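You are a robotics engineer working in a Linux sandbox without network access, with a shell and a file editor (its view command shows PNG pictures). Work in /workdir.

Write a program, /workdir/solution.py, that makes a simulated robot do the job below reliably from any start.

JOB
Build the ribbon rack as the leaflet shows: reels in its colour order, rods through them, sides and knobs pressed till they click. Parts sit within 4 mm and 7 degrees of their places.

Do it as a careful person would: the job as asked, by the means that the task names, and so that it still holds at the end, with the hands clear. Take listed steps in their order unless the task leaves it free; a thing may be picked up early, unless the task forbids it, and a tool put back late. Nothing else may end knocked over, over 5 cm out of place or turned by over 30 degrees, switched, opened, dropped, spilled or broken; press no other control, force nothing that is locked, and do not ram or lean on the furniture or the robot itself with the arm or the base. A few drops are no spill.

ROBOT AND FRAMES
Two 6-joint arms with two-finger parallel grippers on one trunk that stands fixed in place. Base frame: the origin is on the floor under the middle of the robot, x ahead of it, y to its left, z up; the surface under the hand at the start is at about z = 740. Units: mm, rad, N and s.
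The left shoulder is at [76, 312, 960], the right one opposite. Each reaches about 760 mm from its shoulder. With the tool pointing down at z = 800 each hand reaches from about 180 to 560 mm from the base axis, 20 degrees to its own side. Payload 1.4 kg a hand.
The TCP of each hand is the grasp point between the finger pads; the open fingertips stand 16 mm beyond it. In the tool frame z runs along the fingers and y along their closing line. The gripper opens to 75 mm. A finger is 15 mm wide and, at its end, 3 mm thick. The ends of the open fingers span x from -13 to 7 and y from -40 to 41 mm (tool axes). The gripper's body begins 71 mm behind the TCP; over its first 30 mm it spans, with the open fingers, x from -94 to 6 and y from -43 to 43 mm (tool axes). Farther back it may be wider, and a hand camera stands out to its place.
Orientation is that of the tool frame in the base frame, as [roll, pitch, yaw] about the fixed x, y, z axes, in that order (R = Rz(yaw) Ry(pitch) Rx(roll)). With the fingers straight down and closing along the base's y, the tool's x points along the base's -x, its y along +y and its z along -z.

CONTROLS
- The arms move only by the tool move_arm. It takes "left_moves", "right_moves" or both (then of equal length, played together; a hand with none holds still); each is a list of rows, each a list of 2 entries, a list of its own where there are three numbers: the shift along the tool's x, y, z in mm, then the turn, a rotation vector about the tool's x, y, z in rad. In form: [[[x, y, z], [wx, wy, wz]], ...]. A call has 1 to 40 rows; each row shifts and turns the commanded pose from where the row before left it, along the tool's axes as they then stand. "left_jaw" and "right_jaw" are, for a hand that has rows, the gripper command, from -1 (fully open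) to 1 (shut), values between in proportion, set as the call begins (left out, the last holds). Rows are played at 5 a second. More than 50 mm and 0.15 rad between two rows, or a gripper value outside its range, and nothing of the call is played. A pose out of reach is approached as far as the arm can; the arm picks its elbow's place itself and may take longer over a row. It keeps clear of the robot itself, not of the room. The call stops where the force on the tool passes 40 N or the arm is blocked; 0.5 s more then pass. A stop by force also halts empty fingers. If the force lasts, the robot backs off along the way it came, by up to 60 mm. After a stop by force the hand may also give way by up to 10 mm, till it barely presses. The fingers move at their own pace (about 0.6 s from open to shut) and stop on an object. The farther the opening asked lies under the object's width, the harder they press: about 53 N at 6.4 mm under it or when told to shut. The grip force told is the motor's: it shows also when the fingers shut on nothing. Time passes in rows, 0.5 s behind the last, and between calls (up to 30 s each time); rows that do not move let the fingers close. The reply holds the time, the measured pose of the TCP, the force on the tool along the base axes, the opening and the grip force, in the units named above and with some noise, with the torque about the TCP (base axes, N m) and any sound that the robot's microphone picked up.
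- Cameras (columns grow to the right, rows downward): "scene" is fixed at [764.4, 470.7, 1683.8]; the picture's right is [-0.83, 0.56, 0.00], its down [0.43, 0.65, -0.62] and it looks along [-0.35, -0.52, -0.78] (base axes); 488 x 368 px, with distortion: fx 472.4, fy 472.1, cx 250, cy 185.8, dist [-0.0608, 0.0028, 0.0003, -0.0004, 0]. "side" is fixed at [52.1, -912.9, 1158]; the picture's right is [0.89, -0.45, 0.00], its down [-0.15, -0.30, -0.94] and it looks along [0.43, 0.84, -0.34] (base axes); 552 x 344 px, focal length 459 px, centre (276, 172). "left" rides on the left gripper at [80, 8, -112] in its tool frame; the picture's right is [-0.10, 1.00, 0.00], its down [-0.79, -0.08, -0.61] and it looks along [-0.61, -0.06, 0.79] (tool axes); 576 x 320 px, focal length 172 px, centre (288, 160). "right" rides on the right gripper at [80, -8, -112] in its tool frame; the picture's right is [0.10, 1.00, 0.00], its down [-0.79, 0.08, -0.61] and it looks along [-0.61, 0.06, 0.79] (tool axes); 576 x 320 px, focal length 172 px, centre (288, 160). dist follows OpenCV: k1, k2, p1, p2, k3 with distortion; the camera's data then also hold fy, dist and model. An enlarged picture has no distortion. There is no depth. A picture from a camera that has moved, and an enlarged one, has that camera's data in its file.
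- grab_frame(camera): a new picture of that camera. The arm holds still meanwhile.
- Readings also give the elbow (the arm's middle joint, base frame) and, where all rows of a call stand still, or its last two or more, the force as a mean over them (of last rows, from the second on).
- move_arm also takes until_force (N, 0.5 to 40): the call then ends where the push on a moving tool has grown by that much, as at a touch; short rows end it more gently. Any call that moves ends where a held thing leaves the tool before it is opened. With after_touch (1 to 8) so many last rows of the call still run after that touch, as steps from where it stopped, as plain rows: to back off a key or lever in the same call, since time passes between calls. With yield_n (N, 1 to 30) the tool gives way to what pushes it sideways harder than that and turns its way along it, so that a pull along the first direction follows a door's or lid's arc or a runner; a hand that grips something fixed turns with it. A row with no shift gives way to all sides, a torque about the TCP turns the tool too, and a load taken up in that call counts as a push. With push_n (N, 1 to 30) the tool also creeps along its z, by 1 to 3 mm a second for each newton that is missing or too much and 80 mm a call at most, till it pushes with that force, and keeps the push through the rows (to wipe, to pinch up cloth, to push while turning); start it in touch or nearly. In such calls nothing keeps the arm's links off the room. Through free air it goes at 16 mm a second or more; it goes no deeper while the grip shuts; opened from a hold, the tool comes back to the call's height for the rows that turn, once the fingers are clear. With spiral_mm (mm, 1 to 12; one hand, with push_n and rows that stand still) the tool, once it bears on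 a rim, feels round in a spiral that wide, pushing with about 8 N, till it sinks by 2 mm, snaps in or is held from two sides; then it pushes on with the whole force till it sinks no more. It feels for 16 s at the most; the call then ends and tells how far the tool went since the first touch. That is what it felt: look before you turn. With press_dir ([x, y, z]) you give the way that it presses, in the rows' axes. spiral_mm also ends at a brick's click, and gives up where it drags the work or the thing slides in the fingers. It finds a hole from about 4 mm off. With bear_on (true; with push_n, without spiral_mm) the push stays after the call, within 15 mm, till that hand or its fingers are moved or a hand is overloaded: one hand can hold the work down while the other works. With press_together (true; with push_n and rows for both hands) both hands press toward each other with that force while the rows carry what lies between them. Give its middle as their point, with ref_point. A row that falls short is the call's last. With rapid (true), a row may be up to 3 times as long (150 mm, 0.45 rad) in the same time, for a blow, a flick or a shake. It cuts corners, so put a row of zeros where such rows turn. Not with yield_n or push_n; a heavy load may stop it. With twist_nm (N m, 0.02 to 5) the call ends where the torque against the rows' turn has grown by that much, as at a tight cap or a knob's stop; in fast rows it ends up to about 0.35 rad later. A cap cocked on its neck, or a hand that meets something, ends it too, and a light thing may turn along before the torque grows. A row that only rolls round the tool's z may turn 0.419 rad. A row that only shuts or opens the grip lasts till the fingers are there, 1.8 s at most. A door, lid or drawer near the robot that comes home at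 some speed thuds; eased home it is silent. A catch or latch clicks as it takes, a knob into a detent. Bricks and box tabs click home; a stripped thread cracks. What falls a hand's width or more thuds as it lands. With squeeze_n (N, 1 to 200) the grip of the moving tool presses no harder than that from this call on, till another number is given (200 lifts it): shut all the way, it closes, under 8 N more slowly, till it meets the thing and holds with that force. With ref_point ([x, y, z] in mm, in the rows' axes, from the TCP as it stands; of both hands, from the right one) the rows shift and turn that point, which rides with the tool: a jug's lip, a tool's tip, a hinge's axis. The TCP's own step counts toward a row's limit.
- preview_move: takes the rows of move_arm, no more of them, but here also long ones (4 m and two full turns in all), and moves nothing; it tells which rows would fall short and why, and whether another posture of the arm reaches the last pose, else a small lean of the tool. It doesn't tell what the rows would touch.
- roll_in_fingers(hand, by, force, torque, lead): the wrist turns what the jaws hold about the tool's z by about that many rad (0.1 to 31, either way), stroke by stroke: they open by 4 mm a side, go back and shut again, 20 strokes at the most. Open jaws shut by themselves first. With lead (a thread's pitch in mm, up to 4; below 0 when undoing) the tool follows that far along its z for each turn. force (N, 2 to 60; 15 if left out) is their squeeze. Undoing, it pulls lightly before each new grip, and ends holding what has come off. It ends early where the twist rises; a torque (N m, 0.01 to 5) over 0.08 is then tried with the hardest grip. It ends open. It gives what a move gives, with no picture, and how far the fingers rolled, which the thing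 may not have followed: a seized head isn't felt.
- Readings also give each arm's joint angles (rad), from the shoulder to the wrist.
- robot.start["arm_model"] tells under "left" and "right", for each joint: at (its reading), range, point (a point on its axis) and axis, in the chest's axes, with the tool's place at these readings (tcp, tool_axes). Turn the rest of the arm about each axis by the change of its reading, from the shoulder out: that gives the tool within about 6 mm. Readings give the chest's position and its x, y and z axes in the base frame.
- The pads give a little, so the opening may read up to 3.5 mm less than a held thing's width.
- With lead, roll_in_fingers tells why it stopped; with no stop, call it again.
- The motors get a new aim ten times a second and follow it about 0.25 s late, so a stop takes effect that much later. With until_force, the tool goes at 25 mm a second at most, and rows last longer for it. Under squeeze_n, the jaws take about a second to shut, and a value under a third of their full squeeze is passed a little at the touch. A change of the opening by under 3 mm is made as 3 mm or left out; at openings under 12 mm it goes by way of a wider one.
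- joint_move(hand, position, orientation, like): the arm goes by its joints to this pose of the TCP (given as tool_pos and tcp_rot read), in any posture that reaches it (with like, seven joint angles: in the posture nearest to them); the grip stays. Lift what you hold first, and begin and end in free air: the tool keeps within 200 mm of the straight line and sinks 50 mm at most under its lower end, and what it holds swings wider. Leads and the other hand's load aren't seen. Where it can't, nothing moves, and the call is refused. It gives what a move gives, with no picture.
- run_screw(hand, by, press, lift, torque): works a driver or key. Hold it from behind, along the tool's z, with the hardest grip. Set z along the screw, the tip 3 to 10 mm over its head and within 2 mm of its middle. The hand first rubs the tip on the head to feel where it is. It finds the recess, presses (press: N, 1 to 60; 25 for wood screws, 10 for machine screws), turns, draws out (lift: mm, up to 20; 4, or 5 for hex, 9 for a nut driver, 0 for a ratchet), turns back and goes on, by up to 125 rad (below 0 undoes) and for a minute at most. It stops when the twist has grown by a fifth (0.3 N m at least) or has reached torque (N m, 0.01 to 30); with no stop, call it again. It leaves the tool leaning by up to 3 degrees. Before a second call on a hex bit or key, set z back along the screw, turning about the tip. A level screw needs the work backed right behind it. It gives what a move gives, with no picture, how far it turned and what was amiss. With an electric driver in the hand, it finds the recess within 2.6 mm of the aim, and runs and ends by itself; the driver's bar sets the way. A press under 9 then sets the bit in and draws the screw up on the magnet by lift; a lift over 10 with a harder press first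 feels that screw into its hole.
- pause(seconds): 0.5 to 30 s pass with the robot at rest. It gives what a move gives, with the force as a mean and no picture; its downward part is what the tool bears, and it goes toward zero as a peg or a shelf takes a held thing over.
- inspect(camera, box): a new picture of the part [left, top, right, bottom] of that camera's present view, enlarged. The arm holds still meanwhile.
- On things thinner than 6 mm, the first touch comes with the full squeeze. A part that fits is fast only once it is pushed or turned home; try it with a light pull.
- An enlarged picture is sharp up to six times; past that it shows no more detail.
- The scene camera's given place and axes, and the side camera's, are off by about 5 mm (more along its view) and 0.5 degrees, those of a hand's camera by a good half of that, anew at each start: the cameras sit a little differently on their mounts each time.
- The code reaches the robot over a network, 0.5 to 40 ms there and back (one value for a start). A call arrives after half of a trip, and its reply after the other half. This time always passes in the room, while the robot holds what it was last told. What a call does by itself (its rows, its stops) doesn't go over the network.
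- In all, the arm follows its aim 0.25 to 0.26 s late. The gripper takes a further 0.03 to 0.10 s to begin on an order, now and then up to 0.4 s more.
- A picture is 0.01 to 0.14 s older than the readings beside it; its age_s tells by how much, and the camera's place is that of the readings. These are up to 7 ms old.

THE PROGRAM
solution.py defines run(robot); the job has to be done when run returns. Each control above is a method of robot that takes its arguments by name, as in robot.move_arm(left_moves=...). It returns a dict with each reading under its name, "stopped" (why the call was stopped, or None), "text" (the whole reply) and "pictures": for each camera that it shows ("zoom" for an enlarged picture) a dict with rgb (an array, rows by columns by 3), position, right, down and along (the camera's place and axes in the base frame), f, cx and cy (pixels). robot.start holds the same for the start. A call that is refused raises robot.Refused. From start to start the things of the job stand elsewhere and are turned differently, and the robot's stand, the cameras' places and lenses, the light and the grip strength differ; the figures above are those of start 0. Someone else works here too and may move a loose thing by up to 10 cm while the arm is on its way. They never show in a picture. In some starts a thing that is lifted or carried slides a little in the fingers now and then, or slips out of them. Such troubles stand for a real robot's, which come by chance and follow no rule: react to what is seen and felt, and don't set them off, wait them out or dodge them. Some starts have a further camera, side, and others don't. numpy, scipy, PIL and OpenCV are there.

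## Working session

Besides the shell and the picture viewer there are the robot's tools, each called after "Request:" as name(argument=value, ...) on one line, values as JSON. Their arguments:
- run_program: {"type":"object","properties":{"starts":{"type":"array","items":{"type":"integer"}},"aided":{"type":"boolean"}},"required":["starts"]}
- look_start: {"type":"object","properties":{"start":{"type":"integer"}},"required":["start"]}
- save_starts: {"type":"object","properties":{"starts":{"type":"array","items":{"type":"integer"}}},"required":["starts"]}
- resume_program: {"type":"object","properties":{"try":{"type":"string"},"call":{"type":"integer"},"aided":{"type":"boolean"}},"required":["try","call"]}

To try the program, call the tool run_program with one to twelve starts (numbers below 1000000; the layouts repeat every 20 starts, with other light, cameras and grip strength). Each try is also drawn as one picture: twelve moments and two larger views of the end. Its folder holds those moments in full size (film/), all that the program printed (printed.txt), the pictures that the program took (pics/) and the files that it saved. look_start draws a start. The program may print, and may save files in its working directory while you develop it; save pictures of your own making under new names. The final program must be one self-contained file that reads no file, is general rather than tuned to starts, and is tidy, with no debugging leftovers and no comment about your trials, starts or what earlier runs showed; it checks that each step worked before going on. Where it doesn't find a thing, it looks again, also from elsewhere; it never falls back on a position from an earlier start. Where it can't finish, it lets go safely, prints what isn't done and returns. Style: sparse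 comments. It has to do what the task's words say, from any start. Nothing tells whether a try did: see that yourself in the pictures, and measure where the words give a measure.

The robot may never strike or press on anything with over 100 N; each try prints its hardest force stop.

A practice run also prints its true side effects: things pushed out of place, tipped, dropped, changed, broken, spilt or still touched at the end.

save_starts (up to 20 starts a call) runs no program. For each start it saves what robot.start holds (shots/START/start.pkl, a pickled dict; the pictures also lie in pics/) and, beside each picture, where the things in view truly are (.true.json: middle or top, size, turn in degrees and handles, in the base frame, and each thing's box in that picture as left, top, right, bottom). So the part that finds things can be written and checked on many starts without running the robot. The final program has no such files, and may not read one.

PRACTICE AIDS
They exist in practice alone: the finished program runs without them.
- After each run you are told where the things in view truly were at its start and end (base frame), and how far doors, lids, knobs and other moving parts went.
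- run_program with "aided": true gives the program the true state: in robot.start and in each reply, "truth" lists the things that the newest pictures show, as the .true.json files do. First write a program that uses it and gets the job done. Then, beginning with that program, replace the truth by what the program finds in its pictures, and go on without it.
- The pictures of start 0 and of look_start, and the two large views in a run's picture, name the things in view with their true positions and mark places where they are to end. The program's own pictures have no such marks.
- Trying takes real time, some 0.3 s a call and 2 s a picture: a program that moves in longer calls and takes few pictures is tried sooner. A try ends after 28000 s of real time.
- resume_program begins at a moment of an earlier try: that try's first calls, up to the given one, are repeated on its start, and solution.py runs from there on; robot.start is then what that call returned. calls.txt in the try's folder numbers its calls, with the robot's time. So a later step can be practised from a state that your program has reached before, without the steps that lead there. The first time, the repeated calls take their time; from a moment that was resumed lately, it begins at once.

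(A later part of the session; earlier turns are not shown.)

```bash
cd /workdir && cat src/e_*.py src/f_*.py src/g_*.py
```

```text
class Chain:
    """An arm's kinematics, for one posture or a stack of them."""

    def __init__(self, model, chest):
        self.used = [i for i, a in enumerate(model["axis"]) if norm(a) > 0.5]
        self.at, self.range = (np.array(model[k], float)[self.used] for k in ("at", "range"))
        self.axis = unit(np.array(model["axis"], float)[self.used] @ chest[:3, :3].T)
        self.point = apply(chest, np.array(model["point"], float)[self.used])
        self.cross = np.cross(np.eye(3), self.axis[:, None])
        R = Rotation.from_matrix(np.array(model["tool_axes"], float).T).as_matrix()
        self.tool = chest @ pose(model["tcp"], R)

    def forward(self, q):
        """The tool's pose, its Jacobian and the joints' places."""
        a = (q - self.at)[..., None, None]
        turns = np.eye(3) + np.sin(a) * self.cross + (1 - np.cos(a)) * (self.cross @ self.cross)
        R, p = np.eye(3), np.zeros(3)
        axes, points = np.zeros((2,) + q.shape + (3,))
        for i in range(6):
            axes[..., i, :], points[..., i, :] = R @ self.axis[i], R @ self.point[i] + p
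            R = R @ turns[..., i, :, :]
            p = points[..., i, :] - R @ self.point[i]
        T = pose(p, R) @ self.tool
        J = np.concatenate([np.cross(axes, T[..., None, :3, 3] - points), axes], -1)
        return T, J.swapaxes(-1, -2), points

    def bent(self, T):
        """A half-bent posture that faces T."""
        a, b = self.point[3] - self.point[0], T[..., :3, 3] - self.point[0]
        bearing = np.arctan2(a[0] * b[..., 1] - a[1] * b[..., 0], a[0] * b[..., 0] + a[1] * b[..., 1])
        q = np.zeros(bearing.shape + (6,)) + (0, 0.7, 1.5, 0.6, np.pi / 2, 0)
        q[..., 0] = self.at[0] + bearing * self.axis[0, 2]
        return q

    def inverse(self, T, q=None):
        """Joint angles for T, from the posture q on, and whether they reach it."""
        q = self.bent(T) if q is None else np.broadcast_to(q, T.shape[:-2] + (6,))
        scale = np.array([1, 1, 1, 250, 250, 250.0])
        for _ in range(25):
            now, J, _ = self.forward(q)
            e, Jt = gap(now, T) * scale, J.swapaxes(-1, -2) * scale
            miss = np.linalg.norm(e, axis=-1)
            if miss.max() < 0.02:
                break
            damping = (1 + 20 * miss)[..., None, None] * np.eye(6)
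            step = np.linalg.solve(Jt @ Jt.swapaxes(-1, -2) + damping, Jt @ e[..., None])[..., 0]
            q = np.clip(q + step / np.maximum(1, np.abs(step).max(-1, keepdims=True) / 0.6), *self.range.T)
        return q, miss < 0.5

    def weight(self, q):
        """Roughly the torque of the arm's own weight on each joint."""
        T, J, points = self.forward(q)
        hand = T[..., :3, 3] - 130 * T[..., :3, 2] - 44 * T[..., :3, 0]
        torque = np.zeros(q.shape)
        for last, mass, at in ((2, 1.4, points[..., 1:3, :].mean(-2)), (3, 1.0, points[..., 2:4, :].mean(-2)),
                               (4, 0.5, points[..., 3, :]), (6, 1.0, hand)):
            torque[..., :last] -= 0.0098 * mass * np.cross(J[..., 3:, :].swapaxes(-1, -2), at[..., None, :] - points)[..., :last, 2]
        return torque
class Snag(Exception):
    """A step did not work out."""


class Arm:
    """One arm: where its tool truly is, and how to get it to a place in spite of friction, play and sag.

    The true pose differs from the read one by a model (joint zeros, play, flex, a shift, the tool's seat and
    a local rest) that a Kalman filter learns from the hand camera.
    """

    ZERO, PLAY, FLEX, SHIFT, SEAT, REST = (slice(a, b) for a, b in ((0, 6), (6, 12), (12, 18), (18, 21), (21, 27), (27, 33)))
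    DOUBT = np.r_[[0.06] * 6, 0.003, 0.001, 0.001, [0.003] * 3, 0, 0.003, 0.004, [0.015] * 3, [18] * 3,
                  [1.5] * 3, [0.008] * 3, [1.0] * 3, [0.005] * 3]
    STIFFNESS = np.array([80, 80, 80, 10, 10, 10]) * 1e3

    def __init__(self, name, reply, kit):
        self.name, self.kit = name, kit
        self.chain = Chain(reply["arm_model"][name], inv(kit) @ pose(reply["chest position"], np.transpose(reply["chest axes"])))
        self.x, self.P = np.zeros(33), np.diag(self.DOUBT ** 2)
        self.x[self.PLAY] = 0.003, 0.001, 0.001, 0.004, 0.004, 0.004
        self.drag = np.array([[-9, -31, -23, -26, -20, -18], [8, 26, 10, 28, 20, 18]]) / 1000
        self.slack, self.heading, self.run, self.q = np.zeros(6), np.zeros(6), np.zeros(6), self.chain.at
        self.read(reply)
        self.aim, self.slack = self.q.copy(), np.zeros(6)
        self.mount = inv(self.read_pose) @ inv(kit) @ camera_pose(reply["pictures"][name])
        self.fingers = [Body("finger", finger_solids(g), pose()) for g in (-1, 1)]
        self.palm = Body("palm", palm_solids() + camera_solids(self.mount[1, 3]), pose())
        lengths = np.linalg.norm(np.diff(self.chain.point[1:4], axis=0), axis=1)
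        self.links = [Body("link", [cylinder(2, (-35, n + 35), 42, PLASTIC, edges=False)], pose()) for n in (*lengths, 74)]
        self.load, self.grip, self.width = None, None, 0

    def read(self, reply):
        told = {key: np.array(reply[f"{self.name}_{key}"], float) for key in ("tool_pos", "tcp_rot", "joint angles", "wrist_force")}
        self.read_pose = inv(self.kit) @ pose(told["tool_pos"], Rotation.from_euler("xyz", told["tcp_rot"]).as_matrix())
        self.force, self.opening = told["wrist_force"] @ self.kit[:3, :3], float(reply[self.name + "_opening"])
        q = told["joint angles"][self.chain.used]
        T, J, _ = self.chain.forward(q)
        weight = np.r_[[100.0] * 3, [1e6] * 3]
        q = q + np.linalg.solve((J.T * weight) @ J + 5e6 * np.eye(6), (J.T * weight) @ gap(T, self.read_pose))
        self.moved, self.q = q - self.q, q
        self.slack = np.clip(self.slack + self.moved / self.play, -1, 1)
        keep = np.exp(-np.abs(self.moved).sum() / 1.2)
        self.x[self.REST] *= keep
        self.P[self.REST] *= keep
        self.P[:, self.REST] *= keep
        self.P[self.REST, self.REST] += np.diag(self.DOUBT[self.REST] ** 2) * (1.01 - keep ** 2)

    @property
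    def play(self):
        return np.maximum(self.x[self.PLAY], 0.0008)

    @property
    def posture(self):
        return self.q - self.play * self.slack

    @property
    def tool(self):
        return self.forward(self.posture)[0]

    def forward(self, posture):
        T, J, points = self.chain.forward(posture + self.x[self.ZERO] + self.x[self.FLEX] * self.chain.weight(posture))
        T = nudged(T @ nudged(np.eye(4), self.x[self.SEAT]), self.x[self.REST] + np.r_[self.x[self.SHIFT], 0, 0, 0])
        return T, J, points + self.x[self.SHIFT]

    def inverse(self, T, near=None):
        """Postures that truly put the tool at T, and how far they stay from the joints' ends (below 0: out of reach)."""
        T = nudged(T, -self.x[self.REST] - np.r_[self.x[self.SHIFT], 0, 0, 0]) @ inv(nudged(np.eye(4), self.x[self.SEAT]))
        u, reached = self.chain.inverse(T, near)
        q = u - self.x[self.ZERO]
        for _ in range(2):
            q = u - self.x[self.ZERO] - self.x[self.FLEX] * self.chain.weight(q)
        room = np.minimum(q - self.chain.range[:, 0] - (0, 0, 0.4, 0, 0, 0), self.chain.range[:, 1] - q).min(-1)
        return q, np.where(reached, room - 0.06, -1)

    def hand(self, tool=None, opening=None):
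        """The hand's bodies, placed at that pose."""
        self.palm.T = self.tool if tool is None else tool
        for g, finger in zip((-0.5, 0.5), self.fingers):
            finger.T = self.palm.T @ pose(EY * g * (self.opening if opening is None else opening))
        return self.fingers + [self.palm]

    def limb(self, posture=None):
        """The links' bodies, placed at that posture."""
        tool, _, points = self.forward(self.posture if posture is None else posture)
        joints = [*points[1:4], apply(tool, (-45, 0, -166))]
        for link, a, b in zip(self.links, joints, joints[1:]):
            link.T = pose(a, swing(EZ, b - a))
        return self.links

    def slopes(self):
        T, J, _ = self.forward(self.posture)
        return np.hstack([J, -J * self.slack, J * self.chain.weight(self.q), np.eye(6, 3), np.kron(np.eye(2), T[:3, :3]), np.eye(6)])

    def doubt(self):
        """Covariance of the camera's pose."""
        H = lever(self.tool[:3, :3] @ self.mount[:3, 3]) @ self.slopes()
        return H @ self.P @ H.T

    def learn(self, eye, covariance):
        """Take in where the camera was seen to be."""
        A = lever(-eye[:3, :3] @ self.mount[:3, :3].T @ self.mount[:3, 3])
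        noise = A @ covariance @ A.T + np.diag([0.1] * 3 + [0.001] * 3) ** 2
        before = self.x.copy()
        for _ in range(3):
            H = self.slopes()
            gain = self.P @ H.T @ np.linalg.inv(H @ self.P @ H.T + noise)
            self.x = before + gain @ (gap(self.tool, eye @ inv(self.mount)) + H @ (self.x - before))
        self.P = self.P - gain @ H @ self.P
        self.P = (self.P + self.P.T) / 2

    def aims(self, path):
        """Joint commands that lead each joint by its friction and play along a path of postures."""
        out, at, aim, self.run = [], self.posture, self.aim, np.zeros(6)
        for step in path:
            way = np.sign(step - at) * (np.abs(step - at) > 3e-4)
            aim = np.where(way == 0, aim, step + self.play * way + np.where(way > 0, self.drag[1], self.drag[0]))
            self.run = np.where(way == 0, self.run, self.run * (way == self.heading) + np.abs(step - at))
            at, self.heading = np.where(way == 0, at, step), np.where(way == 0, self.heading, way)
            out.append(aim)
        return np.array(out)

    def note_drag(self):
        """Learn how far each joint trails its command, from those that have just made a run."""
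        change = (self.aim - self.q - np.where(self.heading > 0, self.drag[1], self.drag[0])) * (self.run > 0.007)
        self.drag += np.clip(change, -0.02, 0.02) * np.where(self.heading > 0, [[0.15], [0.6]], [[0.6], [0.15]])
        self.slack, self.run = np.where(self.run > 0.007, self.heading, self.slack), np.zeros(6)

    def note_touch(self):
        """A push on the hand bends the arm in ways that the readings miss."""
        self.P[self.REST, self.REST] += np.diag(self.DOUBT[self.REST] ** 2) * 0.5

    def brace(self, force, point):
        """What must be added to the joints' commands for the hand to push with that force at that point."""
        T, J, _ = self.forward(self.posture)
        return np.r_[force, np.cross(point - T[:3, 3], force)] @ J / self.STIFFNESS

    def rows(self, aims):
        T = self.chain.forward(np.vstack([self.aim, aims]))[0]
        steps = inv(T[:-1]) @ T[1:]
        return np.stack([steps[:, :3, 3], rotvec(steps[:, :3, :3])], 1)
MAT_HEIGHT, WIDEST = 750, 75
DOWN = turn(EY, 180)
STEADY = spread((1, 1, 0.02), (0.0003, 0.0003, 0.012))


def ease(n):
    return (1 - np.cos(np.pi * np.arange(1, n + 1) / n)) / 2


class Cell:
    """The robot and what it knows of the kit, all in the kit's frame."""

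    def __init__(self, robot):
        self.robot, self.parts, self.built, self.moved, self.lost, self.clicks = robot, kit_bodies(), [], set(), [], 0
        self.base = self.parts["base"]
        self.kit, eye = self.find_kit()
        self.scene = Eye(eye)
        self.arms = [Arm(name, robot.start, self.kit) for name in ("left", "right")]
        easel = [(x, y, z) for x, z in ((200, -10), (340, 250), (480, 250), (480, -10)) for y in (-350, 350)]
        self.trunk = Body("trunk", [box((-150, 180), (-450, 450), (790, 885), PLASTIC, edges=False)], inv(self.kit))
        self.keep_out = [self.trunk, Body("leaflet", [hull(easel, WHITE, edges=False)], pose()),
                         Body("column", [box((-150, 60), (-60, 60), (885, 1500), PLASTIC, edges=False)], inv(self.kit))]

    def find_kit(self):
        picture = self.robot.start["pictures"]["scene"]
        for _ in range(3):
            kit, eye, score = find_kit(picture, list(self.parts.values()), MAT_HEIGHT)
            if score > 0.45:
                return kit, eye
            picture = self.robot.grab_frame(camera="scene")["pictures"]["scene"]
        raise Snag("the kit is not in sight")

    def other(self, arm):
        return self.arms[arm is self.arms[0]]

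    def call(self, control, **settings):
        try:
            reply = getattr(self.robot, control)(**settings)
        except self.robot.Refused as refusal:
            raise Snag(f"{control} was refused: {refusal}")
        self.clicks += any(word in line for line in reply["text"].splitlines() if "heard" in line for word in ("snap", "click"))
        for arm in self.arms:
            arm.read(reply)
            if arm.load:
                arm.load.T = arm.tool @ arm.grip
        return reply

    # Seeing

    def picture(self, camera, eye, at=None, zoom=1):
        if zoom == 1:
            return View(self.robot.grab_frame(camera=camera)["pictures"][camera], eye)
        whole = View(self.robot.start["pictures"][camera], eye)
        half = np.rint(whole.size / zoom / 2)
        middle = np.rint(np.clip(whole.project(at)[0], half, whole.size - half))
        box = [int(v) for v in np.r_[middle - half, middle + half]]
        return View(self.robot.inspect(camera=camera, box=box)["pictures"]["zoom"], eye)

    def scenery(self):
        return list(self.parts.values()) + [b for arm in self.arms for b in arm.hand() + arm.limb()[:2]]

    def view_from(self, arm, at=None, zoom=1):
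        """A picture from the hand with the camera's true place, if that can be found from the things that it shows."""
        eye = Eye(arm.tool @ arm.mount)
        view, bodies = self.picture(arm.name, eye, at, zoom), self.scenery()
        riding = arm.hand() + ([arm.load] if arm.load else [])
        anchors = [b for b in self.parts.values() if all(b is not a.load for a in self.arms)]
        doubt = np.sqrt(np.diag(arm.doubt()))
        for wide in (2 * doubt[3:].max() + doubt[:3].max() / 150, 0.15):
            if wide * view.f > 6:
                locate(view, bodies, anchors, min(wide, 0.16), riding)
            sets, _ = fit([view], bodies, anchors, {eye: spread(5, 0.03)}, WIDE, dict.fromkeys(riding, eye))
            if agreement(sets) > 0.4:
                return view
        if arm.load:
            arm.load.T = arm.tool @ arm.grip

    def look(self, arm, loose=(), at=None, zoom=1, both=False):
        """Learn from the hand's camera, or from both, where the hands and the `loose` bodies (body -> information) are.

        Returns how well the pictures bear out each of these bodies.
        """
        loose, views, other = dict(loose), {arm: self.view_from(arm, at, zoom) or self.view_from(arm)}, self.other(arm)
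        if not views[arm]:
            raise Snag(f"the {arm.name} hand does not know its way")
        if both and (view := self.view_from(other, at, np.clip(norm(apply(other.tool, other.mount[:3, 3]) - at) / 100, 1, 6))):
            views[other] = view
        riding = {b: self.base for b in self.built}
        for a, view in views.items():
            riding.update(dict.fromkeys(a.fingers + [a.palm] + ([a.load] if a.load else []), view.eye))
        wanted = [self.parts["mat"], self.base, *(b for b in self.built if b.kind == "side"), *loose]
        bodies = list(self.parts.values()) + [b for a in self.arms for b in a.fingers + [a.palm] + a.links[:2]]
        free = {**{v.eye: spread(3, 0.02) for v in views.values()}, self.base: STEADY, **loose}
        sets, C = fit(list(views.values()), bodies, wanted, free, WIDE, riding)
        for a, view in views.items():
            if a.load:
                a.grip = a.mount @ inv(view.eye.T) @ a.load.T
            a.learn(view.eye.T, C[view.eye])
            if a.load:
                a.load.T = a.tool @ a.grip
        return {body: agreement(sets, [body], 0.6) for body in [self.base, *loose]}

    def seat_camera(self, arm):
        """Find how the camera truly sits on the hand, from the fingers that it sees."""
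        information = spread(4, 0.003)
        backdrop = Body("backdrop", [box((-5e3, 5e3), (-5e3, 5e3), (300, 400), (190, 190, 190), edges=False)], pose())
        for opening in (30, WIDEST):
            self.jaws(arm, opening)
            eye = Eye(arm.mount)
            view = self.picture(arm.name, eye, (0, 0, -10), 2)
            sets, C = fit([view], arm.hand(pose()) + [backdrop], arm.fingers, {eye: information}, ((20, (12, 8)),) + WIDE)
            if agreement(sets) > 0.3:
                arm.mount, information = eye.T, np.linalg.inv(C[eye] + np.diag([0.3] * 3 + [0.002] * 3) ** 2)

    # Moving

    def play(self, aims, free=True, **settings):
        """Play joint commands (arm -> rows of angles), in as many rows and calls as the robot needs."""
        strides = [(np.linalg.norm(arm.rows(a), axis=2) / (46, 0.14)).max(1) for arm, a in aims.items()]
        cuts = np.max(strides, 0).astype(int) + 1
        aims = {arm: np.vstack([np.linspace(p, q, n + 1)[1:] for p, q, n in zip(np.vstack([arm.aim, a]), a, cuts)])
                for arm, a in aims.items()}
        for i in range(0, cuts.sum(), 40):
            reply = self.call("move_arm", **{arm.name + "_moves": arm.rows(a[i:i + 40]).tolist() for arm, a in aims.items()}, **settings)
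            for arm, a in aims.items():
                arm.aim = a[i:i + 40][-1]
            if reply["stopped"] or "out of reach" in reply["text"]:
                for arm in aims:
                    self.relax(arm)
                raise Snag("a move was cut short: " + str(reply["stopped"] or "out of reach"))
        for arm in aims:
            arm.note_drag() if free else arm.note_touch()
        return reply

    def relax(self, arm):
        """Tell the arm to be where it is, which also makes its command known again."""
        T = self.kit @ arm.chain.forward(arm.q)[0]
        arm.aim = arm.q.copy()
        self.call("joint_move", hand=arm.name, position=T[:3, 3].tolist(),
                  orientation=Rotation.from_matrix(T[:3, :3]).as_euler("xyz").tolist(),
                  like=np.insert(arm.q, 2, 0).tolist())

    def jaws(self, arm, opening, squeeze=200, rows=3):
        self.play({arm: np.array([arm.aim] * rows)}, False, squeeze_n=squeeze,
                  **{arm.name + "_jaw": float(np.clip(1 - 2 * opening / WIDEST, -1, 1))})

    def line(self, arm, stops, pace):
        """Postures that lead the tool straight from stop to stop, at `pace` mm a row."""
        poses = []
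        for a, b in zip([arm.tool, *stops], stops):
            d = gap(a, b)
            poses.append(nudged(a, ease(int(max(norm(d[:3]), 120 * norm(d[3:])) * 1.4 / pace) + 2)[:, None] * d))
        path, room = arm.inverse(np.concatenate(poses), arm.posture)
        if room.min() < -0.3:
            raise Snag(f"the {arm.name} hand cannot get there")
        return path

    def glide(self, arm, *stops, pace=12, free=True):
        self.play({arm: arm.aims(self.line(arm, stops, pace))}, free)

    def run_up(self, arm, goal, back, free=True):
        """Back off and come in again: joints with friction make no small steps, but they end a run well."""
        (end, start), room = arm.inverse(np.array([goal, nudged(goal, back)]), arm.posture)
        if room.min() < -0.3:
            raise Snag(f"the {arm.name} hand cannot get there")
        lead, miss = start - end, end - arm.posture
        idle = np.abs(lead) < 0.008
        right = idle & (np.abs(miss) < (0.0008, 0.001, 0.001, 0.002, 0.002, 0.004))
        way = np.where(arm.heading == 0, np.sign(miss), arm.heading)
        share = np.array([1, 1, 0.8, 0.6, 0.4, 0.2, 0])[:, None]
        path = end + np.where(idle, -0.012 * way * np.maximum(share - 0.3, 0) / 0.7, lead * share)
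        self.play({arm: arm.aims(np.where(right, arm.posture, path))}, free)

    def settle(self, arm, goal, back, tolerance, point=(0, 0, 0), tries=6):
        """Bring a point of the tool to its place within the tolerance, which is tighter across `back` than along it."""
        for _ in range(tries):
            miss = apply(goal, point) - apply(arm.tool, point)
            along = miss @ unit(back)
            if max(norm(miss - along * unit(back)), abs(along) / 2.5, 50 * norm(gap(arm.tool, goal)[3:])) < tolerance:
                return True
            self.run_up(arm, goal, back)
        return False

    def press(self, pushes, forces=(9, 15, 21, 26, 30)):
        """Push ever harder (arm -> direction and point) till there is a click, then ease off."""
        free = {arm: arm.aim for arm in pushes}
        newton = {arm: arm.brace(*push) for arm, push in pushes.items()}
        try:
            for force in forces:
                self.play({arm: np.linspace(arm.aim, free[arm] + force * newton[arm], 4)[1:] for arm in pushes}, False)
                if self.clicks:
                    break
        except Snag:
            pass
        for _ in range(2):
            self.play({arm: np.linspace(arm.aim, arm.q, 3)[1:] for arm in pushes}, False)
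        return self.clicks > 0

    def fixtures(self, but):
        return [b for b in self.parts.values() if b is not but and b not in self.lost] + self.keep_out

    def obstacles(self, arm):
        return self.fixtures(arm.load) + self.other(arm).hand() + self.other(arm).limb()

    def room_at(self, arm, posture, obstacles, opening=None, limit=20):
        """The gap between the arm with its load and all else."""
        tool = arm.forward(posture)[0]
        moving = arm.hand(tool, opening) + arm.limb(posture)[1:]
        if arm.load:
            arm.load.T = tool @ arm.grip
            moving.append(arm.load)
        least = clearance(moving, obstacles, limit)
        if arm.load:
            arm.load.T = arm.tool @ arm.grip
        return least

    def raised(self, arm, posture, height):
        tool = arm.forward(posture)[0]
        if tool[2, 3] >= height:
            return posture
        inward = unit((arm.chain.point[0] - tool[:3, 3]) * (1, 1, 0))
        up = nudged(tool, (height - tool[2, 3]) * EZ + np.outer((0, 20, 40, 80, -20, -50), inward))
        postures, room = arm.inverse(up, posture)
        return postures[(room > 0).argmax()]

    def travel(self, arm, end):
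        """Go to a posture by the lowest way that keeps clear of everything."""
        obstacles = self.obstacles(arm)
        margin = 9 + 1.5 * np.sqrt(np.diag(arm.doubt())[:3].max())
        ends = [self.room_at(arm, p, obstacles, limit=margin) for p in (arm.posture, end)]
        best = None
        for height in (0, 100, 125, 150, 180, 220, 270):
            stops = [arm.posture, self.raised(arm, arm.posture, height), self.raised(arm, end, height), end]
            path = []
            for a, b in zip(stops, stops[1:]):
                reach = np.abs((b - a) * (500, 500, 400, 300, 300, 250)).max()
                path += list(a + ease(int(reach / 25) + 2)[:, None] * (b - a)) if reach > 1 else []
            if not path:
                return
            points = arm.forward(np.array([arm.posture] + path))[0][:, :3, 3]
            needs = np.minimum(margin, np.min([e - 1.5 + 0.1 * np.linalg.norm(points[1:] - p, axis=1)
                                               for e, p in zip(ends, points[[0, -1]])], 0))
            lack = max(need - self.room_at(arm, p, obstacles, limit=margin) for p, need in zip(path, needs))
            if best is None or lack < best[0] - 1:
                best = lack, path
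            if lack <= 0:
                break
        if best[0] > margin - 3:
            raise Snag(f"the {arm.name} arm has no clear way")
        self.play({arm: arm.aims(best[1])})

    def park(self, arm):
        """Take the arm out of the way, with its camera on the rack."""
        out = 1 if arm.name == "left" else -1
        spot = apply(inv(self.kit), (270, out * 420, 990))
        pitch, roll, yaw = lattice(range(10, 41, 10), range(0, 41, 10), range(0, 61, 15)).T
        tools = pose(spot, self.kit[:3, :3].T) @ turn(EY, -pitch) @ turn(EX, -out * roll) @ turn(EZ, -out * yaw) @ DOWN
        sight = unit((inv(tools @ arm.mount) @ np.r_[self.base.at + 60 * EZ, 1])[:, :3])
        postures, room = arm.inverse(tools)
        aside = np.maximum(np.abs(sight[:, 0]) - 0.5, 0) + np.maximum(sight[:, 1] + 0.15, 0)
        posture = postures[np.argmin(1000 * (aside + np.maximum(0.1 - room, 0)) + np.hypot(pitch, roll) + yaw / 3)]
        if np.abs(posture - arm.posture).max() > 0.3:
            self.travel(arm, posture)
```

```bash
cd /workdir && cat src/h_*.py src/i_*.py src/j_*.py
```

```text
def grasps(width, spots, yaws, axis, tilts, pad):
    """Widths and tool poses in a part's frame: over each spot, turned and tilted, with that spot at `pad` in the tool's axes."""
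    return [(width, pose(s) @ turn(axis, t) @ turn(EZ, yaw) @ DOWN @ pose(-np.array(pad))) for s in spots for yaw in yaws for t in tilts]


class Kind:
    """How parts of one kind are taken.

    `turns` are the rotations under which such a part stays the same; `rough` grasps only serve to move it.
    """

    def __init__(self, squeeze, care, turns, fine, rough):
        self.squeeze, self.care, self.turns, self.fine, self.round = squeeze, care, np.array(turns), len(fine), len(turns) > 4
        self.widths, self.holds = (np.array(a) for a in zip(*fine, *rough))


SPINS, HALVES, MIDDLE = turn(EY, np.arange(0, 360, 10)), turn(EZ, [0, 180]), [(0, 0, 0)]
KINDS = dict(
    reel=Kind(20, 2, [s @ h for s in SPINS for h in HALVES], grasps(54, MIDDLE, [90], EX, range(-49, 50, 7), (-2, 0, 2)),
              grasps(54, MIDDLE, [90], EX, (-56, -41, 41, 56), (0, 0, 12))
              + grasps(21.4, [(0, 0, 12)], [0], EX, [0], (-2, 0, 2))),
    side=Kind(200, 1.5, HALVES, grasps(11.7, [(0, 0, 54)], [0], EY, range(-40, 41, 8), (-2, 0, 0)),
              grasps(8, [(0, 0, 81.2)], [90], EX, (-45, -54), (3.5, 0, 13.2))),
    rail=Kind(200, 1.2, [h @ f for h in HALVES for f in turn(EY, [0, 180])],
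              grasps(21.5, MIDDLE, [90], EX, range(-36, 37, 12), (-2, 0, 7)) + grasps(21.5, MIDDLE, [90], EX, range(-36, 37, 12), (-1, 0, 12)),
              [(w, turn(EY, roll) @ g) for roll in (-28, -14, 0, 14, 28)
               for w, g in grasps(21.5, np.outer((-45, 0, 45), EY), [90], EX, (-24, 0, 24), (0, 0, 13))]),
    rod=Kind(200, 0.8, SPINS, grasps(21.8, [(0, 8.6, 0)], [-90], EX, [-45], (0, 0, 14)),
             grasps(21.8, [(0, 8, 0)], [-90, 90], EX, [-25, 0, 25], (0, 0, 12))),
    knob=Kind(200, 0.8, SPINS, grasps(21.8, MIDDLE, [90], EX, [45], (0, 0, 14)),
              grasps(21.8, MIDDLE, [-90, 90], EX, [-54, -36, -15, 15, 36, 54], (0, 0, 14))))
Carry = namedtuple("Carry", "cost arm width tool rest", defaults=(np.inf, None, None, None, None))
SPARE = 12


def upright(part, T):
    """The same pose of a round part, spun so that its own z points up."""
    if not KINDS[part.kind].round:
        return T
    return T @ turn(EY, np.degrees(np.arctan2(T[2, 0], T[2, 2])))


def lifted(T):
    return nudged(T, np.outer((0, 25, 60), EZ))


class Holds:
    """The ways in which one arm can hold a part at the first of the poses `stops` and take it through the others."""

    def __init__(self, arm, part, stops, obstacles, spare=SPARE, fine=False):
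        kind, held = KINDS[part.kind], arm.load is part
        self.arm, self.obstacles, self.spare, self.way = arm, obstacles, spare, np.array(stops) @ inv(stops[0])
        self.widths, holds = ([arm.width], inv(arm.grip)[None]) if held else (kind.widths, kind.holds)
        self.leeway = 1.5 * held
        self.tools = upright(part, stops[0]) @ kind.turns @ holds[:, None]
        tilt = np.arccos(np.clip(-self.tools[..., 2, 2], -1, 1))
        level = np.abs(self.tools[..., 2, 1])
        self.cost = np.where(tilt < 1.05 + 0.15 * held, (tilt / 0.6) ** 2 + (level / 0.4) ** 2, np.inf)
        self.cost[kind.fine:] += np.inf if fine else 1
        self.postures = np.zeros(self.cost.shape + (len(stops), 6))
        for i, offset in enumerate(self.way):
            live = np.isfinite(self.cost)
            if live.any():
                q, room = arm.inverse(offset @ self.tools[live], self.postures[live, i - 1] if i else None)
                strain = (np.maximum(1.15 - q[:, 2], 0) / 0.3) ** 2 + (np.maximum(0.2 - room, 0) / 0.15) ** 2
                self.cost[live] += np.where(room > -0.08 * held, strain / len(stops), np.inf)
                self.postures[live, i] = q
        self.checked = {}

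    def room(self, hold, k):
        arm, width = self.arm, self.widths[hold]
        least = clearance(arm.hand(self.tools[hold, k], width)[:2], self.obstacles, 7.5) + 0.5
        for offset, posture in zip(self.way, self.postures[hold, k]):
            if least > 0:
                *fingers, palm = arm.hand(offset @ self.tools[hold, k], min(width + self.spare, WIDEST))
                least = clearance(fingers, self.obstacles, least)
                least = clearance([palm] + arm.limb(posture)[1:], self.obstacles, least + 7) - 7
        return least + self.leeway

    def best(self, hold):
        """Cost and tool pose of the best clear way to use this grasp."""
        if hold not in self.checked:
            found = np.inf, None
            for k in np.argsort(self.cost[hold]):
                if self.cost[hold, k] >= found[0]:
                    break
                room = self.room(hold, k)
                if room > 1.5:
                    found = min(found, (self.cost[hold, k] + 4 / room, self.tools[hold, k]), key=lambda f: f[0])
            self.checked[hold] = found
        return self.checked[hold]


def best_carry(sources, goals):
    """Of the arms' holds at two places, the cheapest pair with one arm and one grasp."""
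    bounds = [(a.cost[j].min() + b.cost[j].min(), j, a, b) for a in sources for b in goals if a.arm is b.arm for j in range(len(a.cost))]
    best = Carry()
    for bound, j, a, b in sorted(bounds, key=lambda x: x[0]):
        if bound >= best.cost:
            break
        if np.isfinite(b.best(j)[0]) and a.best(j)[0] + b.best(j)[0] < best.cost:
            best = Carry(a.best(j)[0] + b.best(j)[0], a.arm, a.widths[j], a.best(j)[1])
    return best


def rests(cell, part, coming=()):
    """Free places where a part may wait to be taken anew, the handiest first."""
    mat = cell.parts["mat"]
    others, blocks = [b for b in cell.parts.values() if b not in (part, mat)] + list(coming), Body("blocks", mat.solids[2:], mat.T)
    if part.kind == "reel":
        poses = pose([(x, y, 27) for x, y in CRADLES.values()])
    else:
        lying = dict(rod=pose((0, 50, 10.7)) @ turn(EX, 2.3), knob=pose(10.9 * EZ), rail=pose(5.8 * EZ), side=pose(12.3 * EZ))[part.kind]
        spots = lattice((-90, -45, 0, 35, 70, 115, 150), np.arange(-345, 346, 38.3), [0])
        poses = (pose(spots)[:, None] @ turn(EZ, np.arange(0, 360 if KINDS[part.kind].round else 180, 45)) @ lying).reshape(-1, 4, 4)
    remote = np.linalg.norm((apply(cell.kit, (poses @ np.r_[part.middle, 1])[:, :3])[:, :2] - (400, 0)) * (1, 0.7), axis=1)
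    for T in poses[np.argsort(remote)]:
        trial = copy.copy(part)
        trial.T = T
        if (ground(apply(T, part.skin) * (1.03, 1, 1)) == 0).all() and clearance([trial], others, 16) >= 16:
            if part.kind == "reel" or clearance([trial], [blocks], 5) >= 5:
                yield T


def plan_carry(cell, part, stops, arms, coming=()):
    """The next carry: straight to the poses `stops`, or first to a rest. The bodies `coming` will be there by then."""
    now = cell.fixtures(part)
    later = now + list(coming)
    goals = [Holds(arm, part, stops, later, 8, True) for arm in arms]
    sources = [Holds(arm, part, cell.way_out(part), now) for arm in cell.arms]
    options = [best_carry([Holds(arm, part, cell.way_out(part), later) for arm in arms] if coming else sources, goals)]
    if options[0].cost > min(goal.cost.min() for goal in goals) + 8:
        for T in itertools.islice(rests(cell, part, coming), 250):
            second = best_carry([Holds(arm, part, lifted(T), later) for arm in arms], goals).cost
            if second + 3 < options[0].cost:
                first = best_carry(sources, [Holds(arm, part, lifted(T), now) for arm in cell.arms])
                options.append(first._replace(cost=max(first.cost, second) + 0.2 * min(first.cost, second) + 3, rest=T))
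            if sum(np.isfinite(o.cost) for o in options) > 7:
                break
    carry = min(options, key=lambda o: o.cost)
    if not np.isfinite(carry.cost):
        raise Snag(f"there is no way to take the {part.name}")
    return carry
class Finder(Cell):
    """Noticing what is not where it should be, and finding it."""

    def in_rack(self, part, point=(0, 0, 0)):
        return apply(inv(self.base.T) @ part.T, point)

    def way_out(self, part):
        """The poses through which a part comes free: along its axle if it sits on one, else upwards."""
        x, y, z = self.in_rack(part)
        if part.kind in ("rod", "knob") and max(abs(abs(x) - ROW), abs(z - AXLE), abs(y - 60) - 165) < 8 and abs(part.T[1, 1]) > 0.95:
            out = self.base.T[:3, 1] * (max(230 - y, 5) if part.kind == "rod" else -25)
            return nudged(part.T, [0 * out, out / 2, out, out + 25 * EZ])
        return lifted(part.T)

    def overlook(self, arm, y, height, yaw=0):
        shoulder, spot = arm.chain.point[0], np.array([0, y, height])
        bearing = np.degrees(np.arctan2(*(spot - shoulder)[1::-1]))
        tools = pose(spot) @ turn(EZ, bearing) @ turn(EY, np.array([-15, -30, -45])) @ turn(EZ, yaw) @ DOWN
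        postures, room = arm.inverse(tools)
        self.travel(arm, postures[(room > 0).argmax()])

    def wake(self, arm):
        """Show the arm the kit from well above, so that it learns its own errors."""
        y = arm.chain.point[0, 1]
        self.overlook(arm, np.clip(y, -330, 330), 200)
        self.seat_camera(arm)
        self.look(arm)
        self.overlook(arm, y / 2, 150, 50 * np.sign(y))
        self.look(arm)
        self.park(arm)

    def overview(self):
        views = {"scene": self.picture("scene", self.scene), **{arm.name: self.view_from(arm) for arm in self.arms}}
        return {camera: view for camera, view in views.items() if view}

    def close_ups(self, views, at, reach):
        shots = []
        for camera, view in views.items():
            uv, z = view.project(at)
            if z > 40 and view.inside(uv):
                shots.append(self.picture(camera, view.eye, at, np.clip(view.size[1] * z / view.f / (2.6 * reach + 50), 1, 6)))
        return shots

    def guesses(self, views, part):
        """Places to look at closely, each with a function from the close-ups to likely poses of the part."""
        T, others = part.T, [b for b in self.scenery() if b is not part] + [self.trunk]
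        yield part.centre, lambda shots: [T]
        if part is self.base:
            steps = np.arange(-120, 121, 3)
            moves = (pose(lattice(steps, steps, [0]))[:, None] @ turns_about(part.at, np.outer(np.arange(-0.5, 0.51, 0.05), EZ))).reshape(-1, 4, 4)
            scores = sum(scan(Edges(v, self.scenery(), [part, *self.built]), moves, most=150) for v in views.values())
            for i in peaks(scores, moves[:, :3, 3], 12, 3):
                yield apply(moves[i] @ T, part.middle), lambda shots: [moves[i] @ T]
        else:
            for spot in likely_spots(views.values(), others, part, 6):
                yield spot, lambda shots: likely_poses(shots, others, part, spot, 5)

    def find(self, part, places):
        """Look for the part, with the hands at each of these places in turn; tell whether it was found."""
        riders, start, best = self.built if part is self.base else [], part.T, (0, part.T)
        information = spread((8, 8, 0.02), (0.0003, 0.0003, 0.1)) if part is self.base else spread(4, 0.1)
        for y in places:
            for arm, side in zip(self.arms, (1, -1)):
                self.park(arm) if y is None else self.overlook(arm, side * y, 210)
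            views = self.overview()
            for i, (spot, poses) in enumerate(self.guesses(views, part)):
                shots = self.close_ups(views, spot, part.reach * (1.4 if i else 1))
                score = refit(shots, self.scenery(), part, poses(shots), information, riders) if shots else 0
                best = max(best, (score, part.T), key=lambda b: b[0])
                move([part, *riders], start @ inv(part.T))
                if score > 0.58:
                    break
            if best[0] > 0.42:
                move([part, *riders], best[1] @ inv(part.T))
                self.moved.add(part)
                return True
        return False

    def find_in_hand(self, arm):
        """Find the load anew, where it has slid or turned between the pads."""
        part, view = arm.load, self.view_from(arm)
        if view:
            tool, steps, found = view.eye.T @ inv(arm.mount), np.arange(-18, 19, 1.5), []
            bodies = [self.parts["mat"], part] + arm.hand(tool)
            shifts = tool @ pose(lattice(steps, [0], steps))[:, None] @ pose(8 * EZ) @ turn(EY, np.arange(-8, 9, 2)) @ pose(-8 * EZ) @ inv(tool)
            for angle in range(-90, 91, 18):
                part.T = tool @ pose(8 * EZ) @ turn(EY, angle) @ pose(-8 * EZ) @ arm.grip
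                scores = scan(Edges(view, bodies, [part]), shifts.reshape(-1, 4, 4), most=120)
                found.append((scores.max() - abs(angle) / 1000, shifts.reshape(-1, 4, 4)[scores.argmax()] @ part.T))
            axes = np.kron(np.eye(2), tool[:3, :3])
            starts = [tool @ arm.grip] + [T for _, T in sorted(found, key=lambda f: -f[0])[:3]]
            if refit([view], bodies, part, starts, axes @ spread((3, 0.3, 3), (0.015, 0.1, 0.015)) @ axes.T) > 0.4:
                arm.grip = inv(tool) @ part.T
        part.T = arm.tool @ arm.grip
STORED, LOOSE = spread((4, 4, 0.2), (0.01, 0.005, 0.1)), spread((4, 4, 1), (0.04, 0.04, 0.1))


def unspun(part, before, after):
    """The pose `after`, less any spin since `before` that a round part cannot show."""
    return pose(after[:3, 3], swing(before[:3, 1], after[:3, 1]) @ before[:3, :3]) if KINDS[part.kind].round else after


def seated(part, grip):
    """The part's pose in the hand once the pads have squared and centred it."""
    across = grip[1, :3]
    square = (1, 0, 1) if KINDS[part.kind].round and abs(across[1]) < 0.7 else np.abs(across) == np.abs(across).max()
    T = nudged(grip, np.r_[0, -grip[1, 3], 0, 0, 0, 0])
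    return pose(12 * EZ, swing(grip[:3, :3] @ (across * square), EY)) @ pose(-12 * EZ) @ T if part.kind != "side" else T


class Handler(Finder):
    """Taking, holding and letting go of parts."""

    def hover(self, arm, tool, way=EZ, least=40):
        """Travel to the first roomy pose on the way back from `tool`."""
        obstacles, options = self.obstacles(arm), []
        for back in range(least, 125, 12):
            posture, room = arm.inverse(nudged(tool, back * way))
            if room > -0.1:
                options.append((self.room_at(arm, posture, obstacles, limit=12), -back, posture))
                if options[-1][0] >= 12:
                    break
        if not options:
            raise Snag(f"the {arm.name} hand cannot get there")
        self.travel(arm, max(options, key=lambda o: o[:2])[2])

    def look_at(self, arm, part, zoom=1):
        before = part.T
        seen = self.look(arm, {part: LOOSE if part in self.moved else STORED}, part.centre, zoom)[part]
        if seen < (0.2 if part in self.moved else 0.33):
            part.T = before
            raise Snag(f"the {part.name} is not where it was")
        part.T = unspun(part, before, part.T)

    def pick(self, part, carry):
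        arm, grip = carry.arm, inv(carry.tool) @ part.T

        def above(height):
            return nudged(part.T @ inv(grip), height * EZ)

        self.jaws(arm, carry.width + SPARE)
        self.hover(arm, carry.tool)
        self.look_at(arm, part)
        near = next((h for h in range(18, 60, 4) if clearance(arm.hand(above(h), 0)[:2], [part], 3) >= 3), 60)
        self.glide(arm, above(near))
        self.look_at(arm, part, 2)
        self.settle(arm, above(near), 10 * EZ, 2.5)
        self.glide(arm, above(1), pace=8)
        self.settle(arm, above(0), 10 * EZ, KINDS[part.kind].care, tries=3)
        self.grasp(arm, part, carry.width)
        arm.load, arm.grip = part, seated(part, inv(arm.tool) @ part.T)
        part.T = arm.tool @ arm.grip
        self.moved.add(part)
        self.look_held(arm, part.centre)
        self.draw_out(arm)

    def grasp(self, arm, part, width):
        arm.width = width
        self.jaws(arm, 0, KINDS[part.kind].squeeze, 6)
        if abs(arm.opening - width) > 4:
            raise Snag(f"the grip on the {part.name} missed")

    def draw_out(self, arm):
        self.glide(arm, *self.way_out(arm.load)[1:] @ inv(arm.grip), free=False)

    def look_held(self, arm, at, zoom=2, both=False, turns=(0.015, 0.05, 0.015)):
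        part, before = arm.load, arm.grip
        if arm.opening < arm.width - 4:
            raise Snag(f"the {part.name} has slipped out")
        axes = np.kron(np.eye(2), arm.tool[:3, :3])
        information = axes @ spread((1, 0.3, 1), turns) @ axes.T
        if self.look(arm, {part: information}, at, zoom, both)[part] < 0.27:
            arm.grip = before
            self.find_in_hand(arm)
            self.look(arm, {part: information}, at, zoom, both)
        arm.grip = unspun(part, before, arm.grip)
        part.T = arm.tool @ arm.grip

    def holding(self, arm, tool, T):
        """The pose nearest to `tool` in which the hand has its load at T."""
        kind, now = KINDS[arm.load.kind], (tool @ arm.grip)[:3, :3]
        if kind.round:
            way = np.sign(now[:, 1] @ T[:3, 1]) if arm.load.kind == "reel" else 1
            return pose(T[:3, 3], swing(now[:, 1], way * T[:3, 1]) @ now) @ inv(arm.grip)
        return max(T @ kind.turns, key=lambda S: np.trace(S[:3, :3].T @ now)) @ inv(arm.grip)

    def aim(self, arm, stops, spare):
        """If the present grip serves for these poses of the load: a function from such a pose to the tool's."""
        tool = Holds(arm, arm.load, stops, self.fixtures(arm.load), spare).best(0)[1]
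        return None if tool is None else lambda T: self.holding(arm, tool, T)

    def release(self, arm, back=55 * EZ):
        arm.load = None
        self.jaws(arm, arm.width + 10)
        self.glide(arm, nudged(arm.tool, back))

    def put_down(self, arm, rest=None):
        """Set the load down at that rest, or at the first that the grip serves for."""
        part = arm.load
        for T in itertools.chain([] if rest is None else [rest], rests(self, part)):
            goal = self.aim(arm, lifted(T), 10)
            if goal:
                break
        else:
            raise Snag(f"there is no place for the {part.name}")
        self.hover(arm, goal(T), least=30)
        self.look_held(arm, part.centre, 1)
        self.glide(arm, goal(nudged(T, 11 * EZ)), pace=8)
        self.look_held(arm, part.centre, 1)
        self.settle(arm, goal(nudged(T, 11 * EZ)), 10 * EZ, 1.5, arm.grip[:3, 3], 3)
        self.glide(arm, goal(nudged(T, -2 * EZ)), pace=4, free=False)
        self.look_held(arm, part.centre, 1)
        self.release(arm)
        self.look_at(arm, part)
STIR = np.array([(0, 0), (0, 1), (1, 0), (-1, 0), (0, -1), (1, 1.5), (-1, 1.5), (1.5, -1.5), (-1.5, -1.5), (0, 2.5), (0, -2.5)])


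def reel_pose(place, lean, y, z):
    """A reel that leans by so many degrees, the foot of its low flange `y` from the pocket's wall and `z` over the floor."""
    return place @ pose((0, y - 11.7, z - 27)) @ turn(EX, lean) @ pose((0, 10.7, 27))


def side_pose(place, tip, lean, x, y, z):
    """A side that is tipped and leans inward, the low corner of its tenon that far from the slot's inner corner."""
    out = np.sign(place[1, 3])
    return place @ pose((x - 40.6, out * (y - 6.3), z)) @ turn(EY, -tip) @ turn(EX, out * lean) @ pose((40, out * 5.85, 12.3))


def rail_pose(place, roll, x, y, z, yaw=0):
    """The rail rolled about its underside, which is that far from the pegs' tops."""
    return place @ pose((x, y, z + 4.6)) @ turn(EZ, yaw) @ turn(EY, -roll) @ pose(5.75 * EZ)


class Builder(Handler):
    def in_rack(self, part, point=(0, 0, 0)):
        return apply(inv(self.base.T) @ part.T, point)

    def set_reel(self, arm, goal, place):
        """Dip one flange into the pocket, slide it up to the wall and stand the reel up."""
        part, up = arm.load, unit((0, -0.25, 1))

        def at(*how):
            return goal(reel_pose(place, *how))

        self.hover(arm, at(14, 1, 15), up, 30)
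        self.look_held(arm, part.at - 25 * EZ, 1)
        self.glide(arm, at(14, 2, 15), pace=8)
        self.look_held(arm, part.at - 10 * EZ)
        self.settle(arm, at(14, 2, 15), 10 * up, 1.8, arm.grip[:3, 3])
        self.glide(arm, at(14, 4.5, 4.5), at(14, -1.5, 4), at(7, -1, 1.5), at(0, 0, 0), pace=3, free=False)
        self.look_held(arm, part.at - 10 * EZ)
        if part.at[2] > AXLE + 5.5:
            raise Snag(f"the {part.name} reel does not go in")
        self.release(arm)

    def set_side(self, arm, goal, place):
        """Slide one corner of the tenon along the pockets' wall into the slot and up to its end, level it and press."""
        part, out = arm.load, np.sign(place[1, 3])

        def at(*how):
            return goal(side_pose(place, *how))

        def corners():
            self.look_held(arm, apply(self.base.T @ place, 35 * EZ), 1, True)
            return np.array(sorted(self.in_rack(part, [(-40, 0, -12.3), (40, 0, -12.3)]).tolist())) - place[:3, 3]

        self.hover(arm, at(0, 0, 0, 6, 0))
        corners()
        self.glide(arm, at(7, 2.5, 4, 4, 10), pace=8)
        corners()
        for push in (5, 7, 3, 9):
            self.glide(arm, at(7, 2.5, 4, 3, 4), at(7, 2.5, 4, -push, 4), pace=3, free=False)
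            corners()
            self.glide(arm, at(7, 2.5, 4, -push, 2), at(7, 2.5, 4, -push / 2, -6), pace=2.5, free=False)
            if corners()[0, 2] < -1.5:
                break
            self.glide(arm, at(7, 2.5, 4, 1, 4), pace=4, free=False)
        else:
            raise Snag(f"the {part.name} does not find its slot")
        self.glide(arm, at(7, 0.5, 3, 0.4, -6), at(7, 0.5, -4, 0.4, -6), pace=2.5, free=False)
        corners()
        self.glide(arm, at(0, 0, -2, 0.4, -7), at(0, 0, 0.6, 0.4, -12.3), pace=3, free=False)
        if corners()[:, 2].max() > -3:
            raise Snag(f"the {part.name} does not go into its slot")
        if not self.press({arm: (-EZ, apply(self.base.T @ place, 50 * EZ))}):
            raise Snag(f"the {part.name} does not click")
        self.release(arm)

    def set_rod(self, arm, goal, place):
        """Feed the rod in by steps too short to shove the rack, and stir its tip where it catches."""
        part, tip = arm.load, (0, -148, 0)

        def at(y, aside=(0, 0)):
            return goal(place @ pose((aside[0], y, aside[1])))

        def left_to_go(zoom, **how):
            self.look_held(arm, apply(self.base.T, place[:3, 3]), zoom, True, **how)
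            return self.in_rack(part)[1] - place[1, 3]

        self.hover(arm, at(175), least=20)
        left_to_go(1)
        self.glide(arm, at(162, (0, 1)), pace=8)
        for aside in STIR[:7] * 1.5 + (0, 1):
            left_to_go(4)
            self.settle(arm, at(153, aside), 8 * EY, 0.9, apply(arm.grip, tip), 3)
            left_to_go(4)
            self.glide(arm, at(151, aside), at(141, aside), pace=3, free=False)
            y = left_to_go(4)
            if y < 145.5:
                break
            self.glide(arm, at(158, aside), pace=5, free=False)
        else:
            raise Snag(f"the {part.name} does not find its hole")
        stalls = 0
        while y > 1.2:
            step = 9 if stalls or 20 < y < 34 else min(24, y - 30) if y > 34 else 20
            stir = [at(y + 1, STIR[stalls])] if stalls else []
            self.glide(arm, *stir, at(max(y - step, -3), STIR[stalls]), pace=5, free=False)
            y, before = left_to_go(2, turns=0.002), y
            stalls = stalls + 1 if before - y < min(step, before) / 2 else 0
            if stalls == len(STIR) or stalls > 1 and y < 3:
                break
        if y > 3:
            raise Snag(f"the {part.name} sticks")
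        self.release(arm, (0, 40, 25))

    def set_knob(self, arm, goal, place, rod, backer, hold):
        part = arm.load

        def at(y):
            return goal(place @ pose(-y * EY))

        self.hover(arm, at(45), least=20)
        self.look_held(arm, part.at, 1)
        self.glide(arm, at(28), pace=8)
        self.look_held(arm, part.at, 2)
        self.jaws(backer, 34)
        self.hover(backer, hold, unit((0, 1, 1)), 30)
        self.look(backer, {rod: spread((0.3, 4, 0.3), 0.003)}, rod.at, 1)
        self.glide(backer, nudged(hold, (0, 12, 12)), pace=8)
        self.look(backer, {rod: spread((0.3, 4, 0.3), 0.003)}, rod.at, 2)
        self.glide(backer, hold, pace=4, free=False)
        self.grasp(backer, rod)
        self.look_held(arm, part.at, 2)
        self.settle(arm, at(20), -10 * EY, 0.7, arm.grip[:3, 3])
        self.look_held(arm, part.at, 2)
        for y in (10, 0):
            self.glide(arm, at(y), pace=3, free=False)
            self.look_held(arm, part.at, 2)
        way = self.base.T[:3, 1]
        clicked = self.press({arm: (way, part.at), backer: (-way, rod.at)})
        self.look_held(arm, part.at, 2)
        if not clicked:
            raise Snag(f"the {part.name} does not click")
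        self.release(arm, (0, -40, 25))
        self.jaws(backer, 34)
        self.glide(backer, nudged(backer.tool, (0, 40, 25)))

    def set_rail(self, arm, goal, place):
        part = arm.load

        def at(*how):
            return goal(rail_pose(place, *how))

        def see():
            self.look_held(arm, apply(self.base.T, place[:3, 3]), 1, True)

        self.hover(arm, at(0, 0, 0, 0), least=30)
        see()
        self.glide(arm, at(20, -2.5, 0, 8), pace=8)
        see()
        self.settle(arm, at(20, -2.5, 0, 8), 10 * EZ, 0.8, arm.grip[:3, 3])
        self.glide(arm, at(20, -2.5, 0, -2), pace=3, free=False)
        see()
        self.glide(arm, at(20, 3, 0, -4), pace=2, free=False)
        see()
        self.glide(arm, at(0, 1, 0, -6), pace=3, free=False)
        see()
        self.glide(arm, at(0, 0, 0, -11), pace=3, free=False)
        see()
        self.release(arm)

    def fetch(self, part, stops, arms):
        """Take the part in a grasp that serves for all these poses, by way of a rest if need be."""
        while True:
            arm, here, there, rest = plan_carry(self, part, [self.base.T @ T for T in stops], arms)
            self.park(self.other(arm))
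            self.pick(arm, part, here)
            if rest is None:
                return arm, lambda T: self.holding(arm, there, self.base.T @ T)
            self.put_down(arm, there, rest)
```

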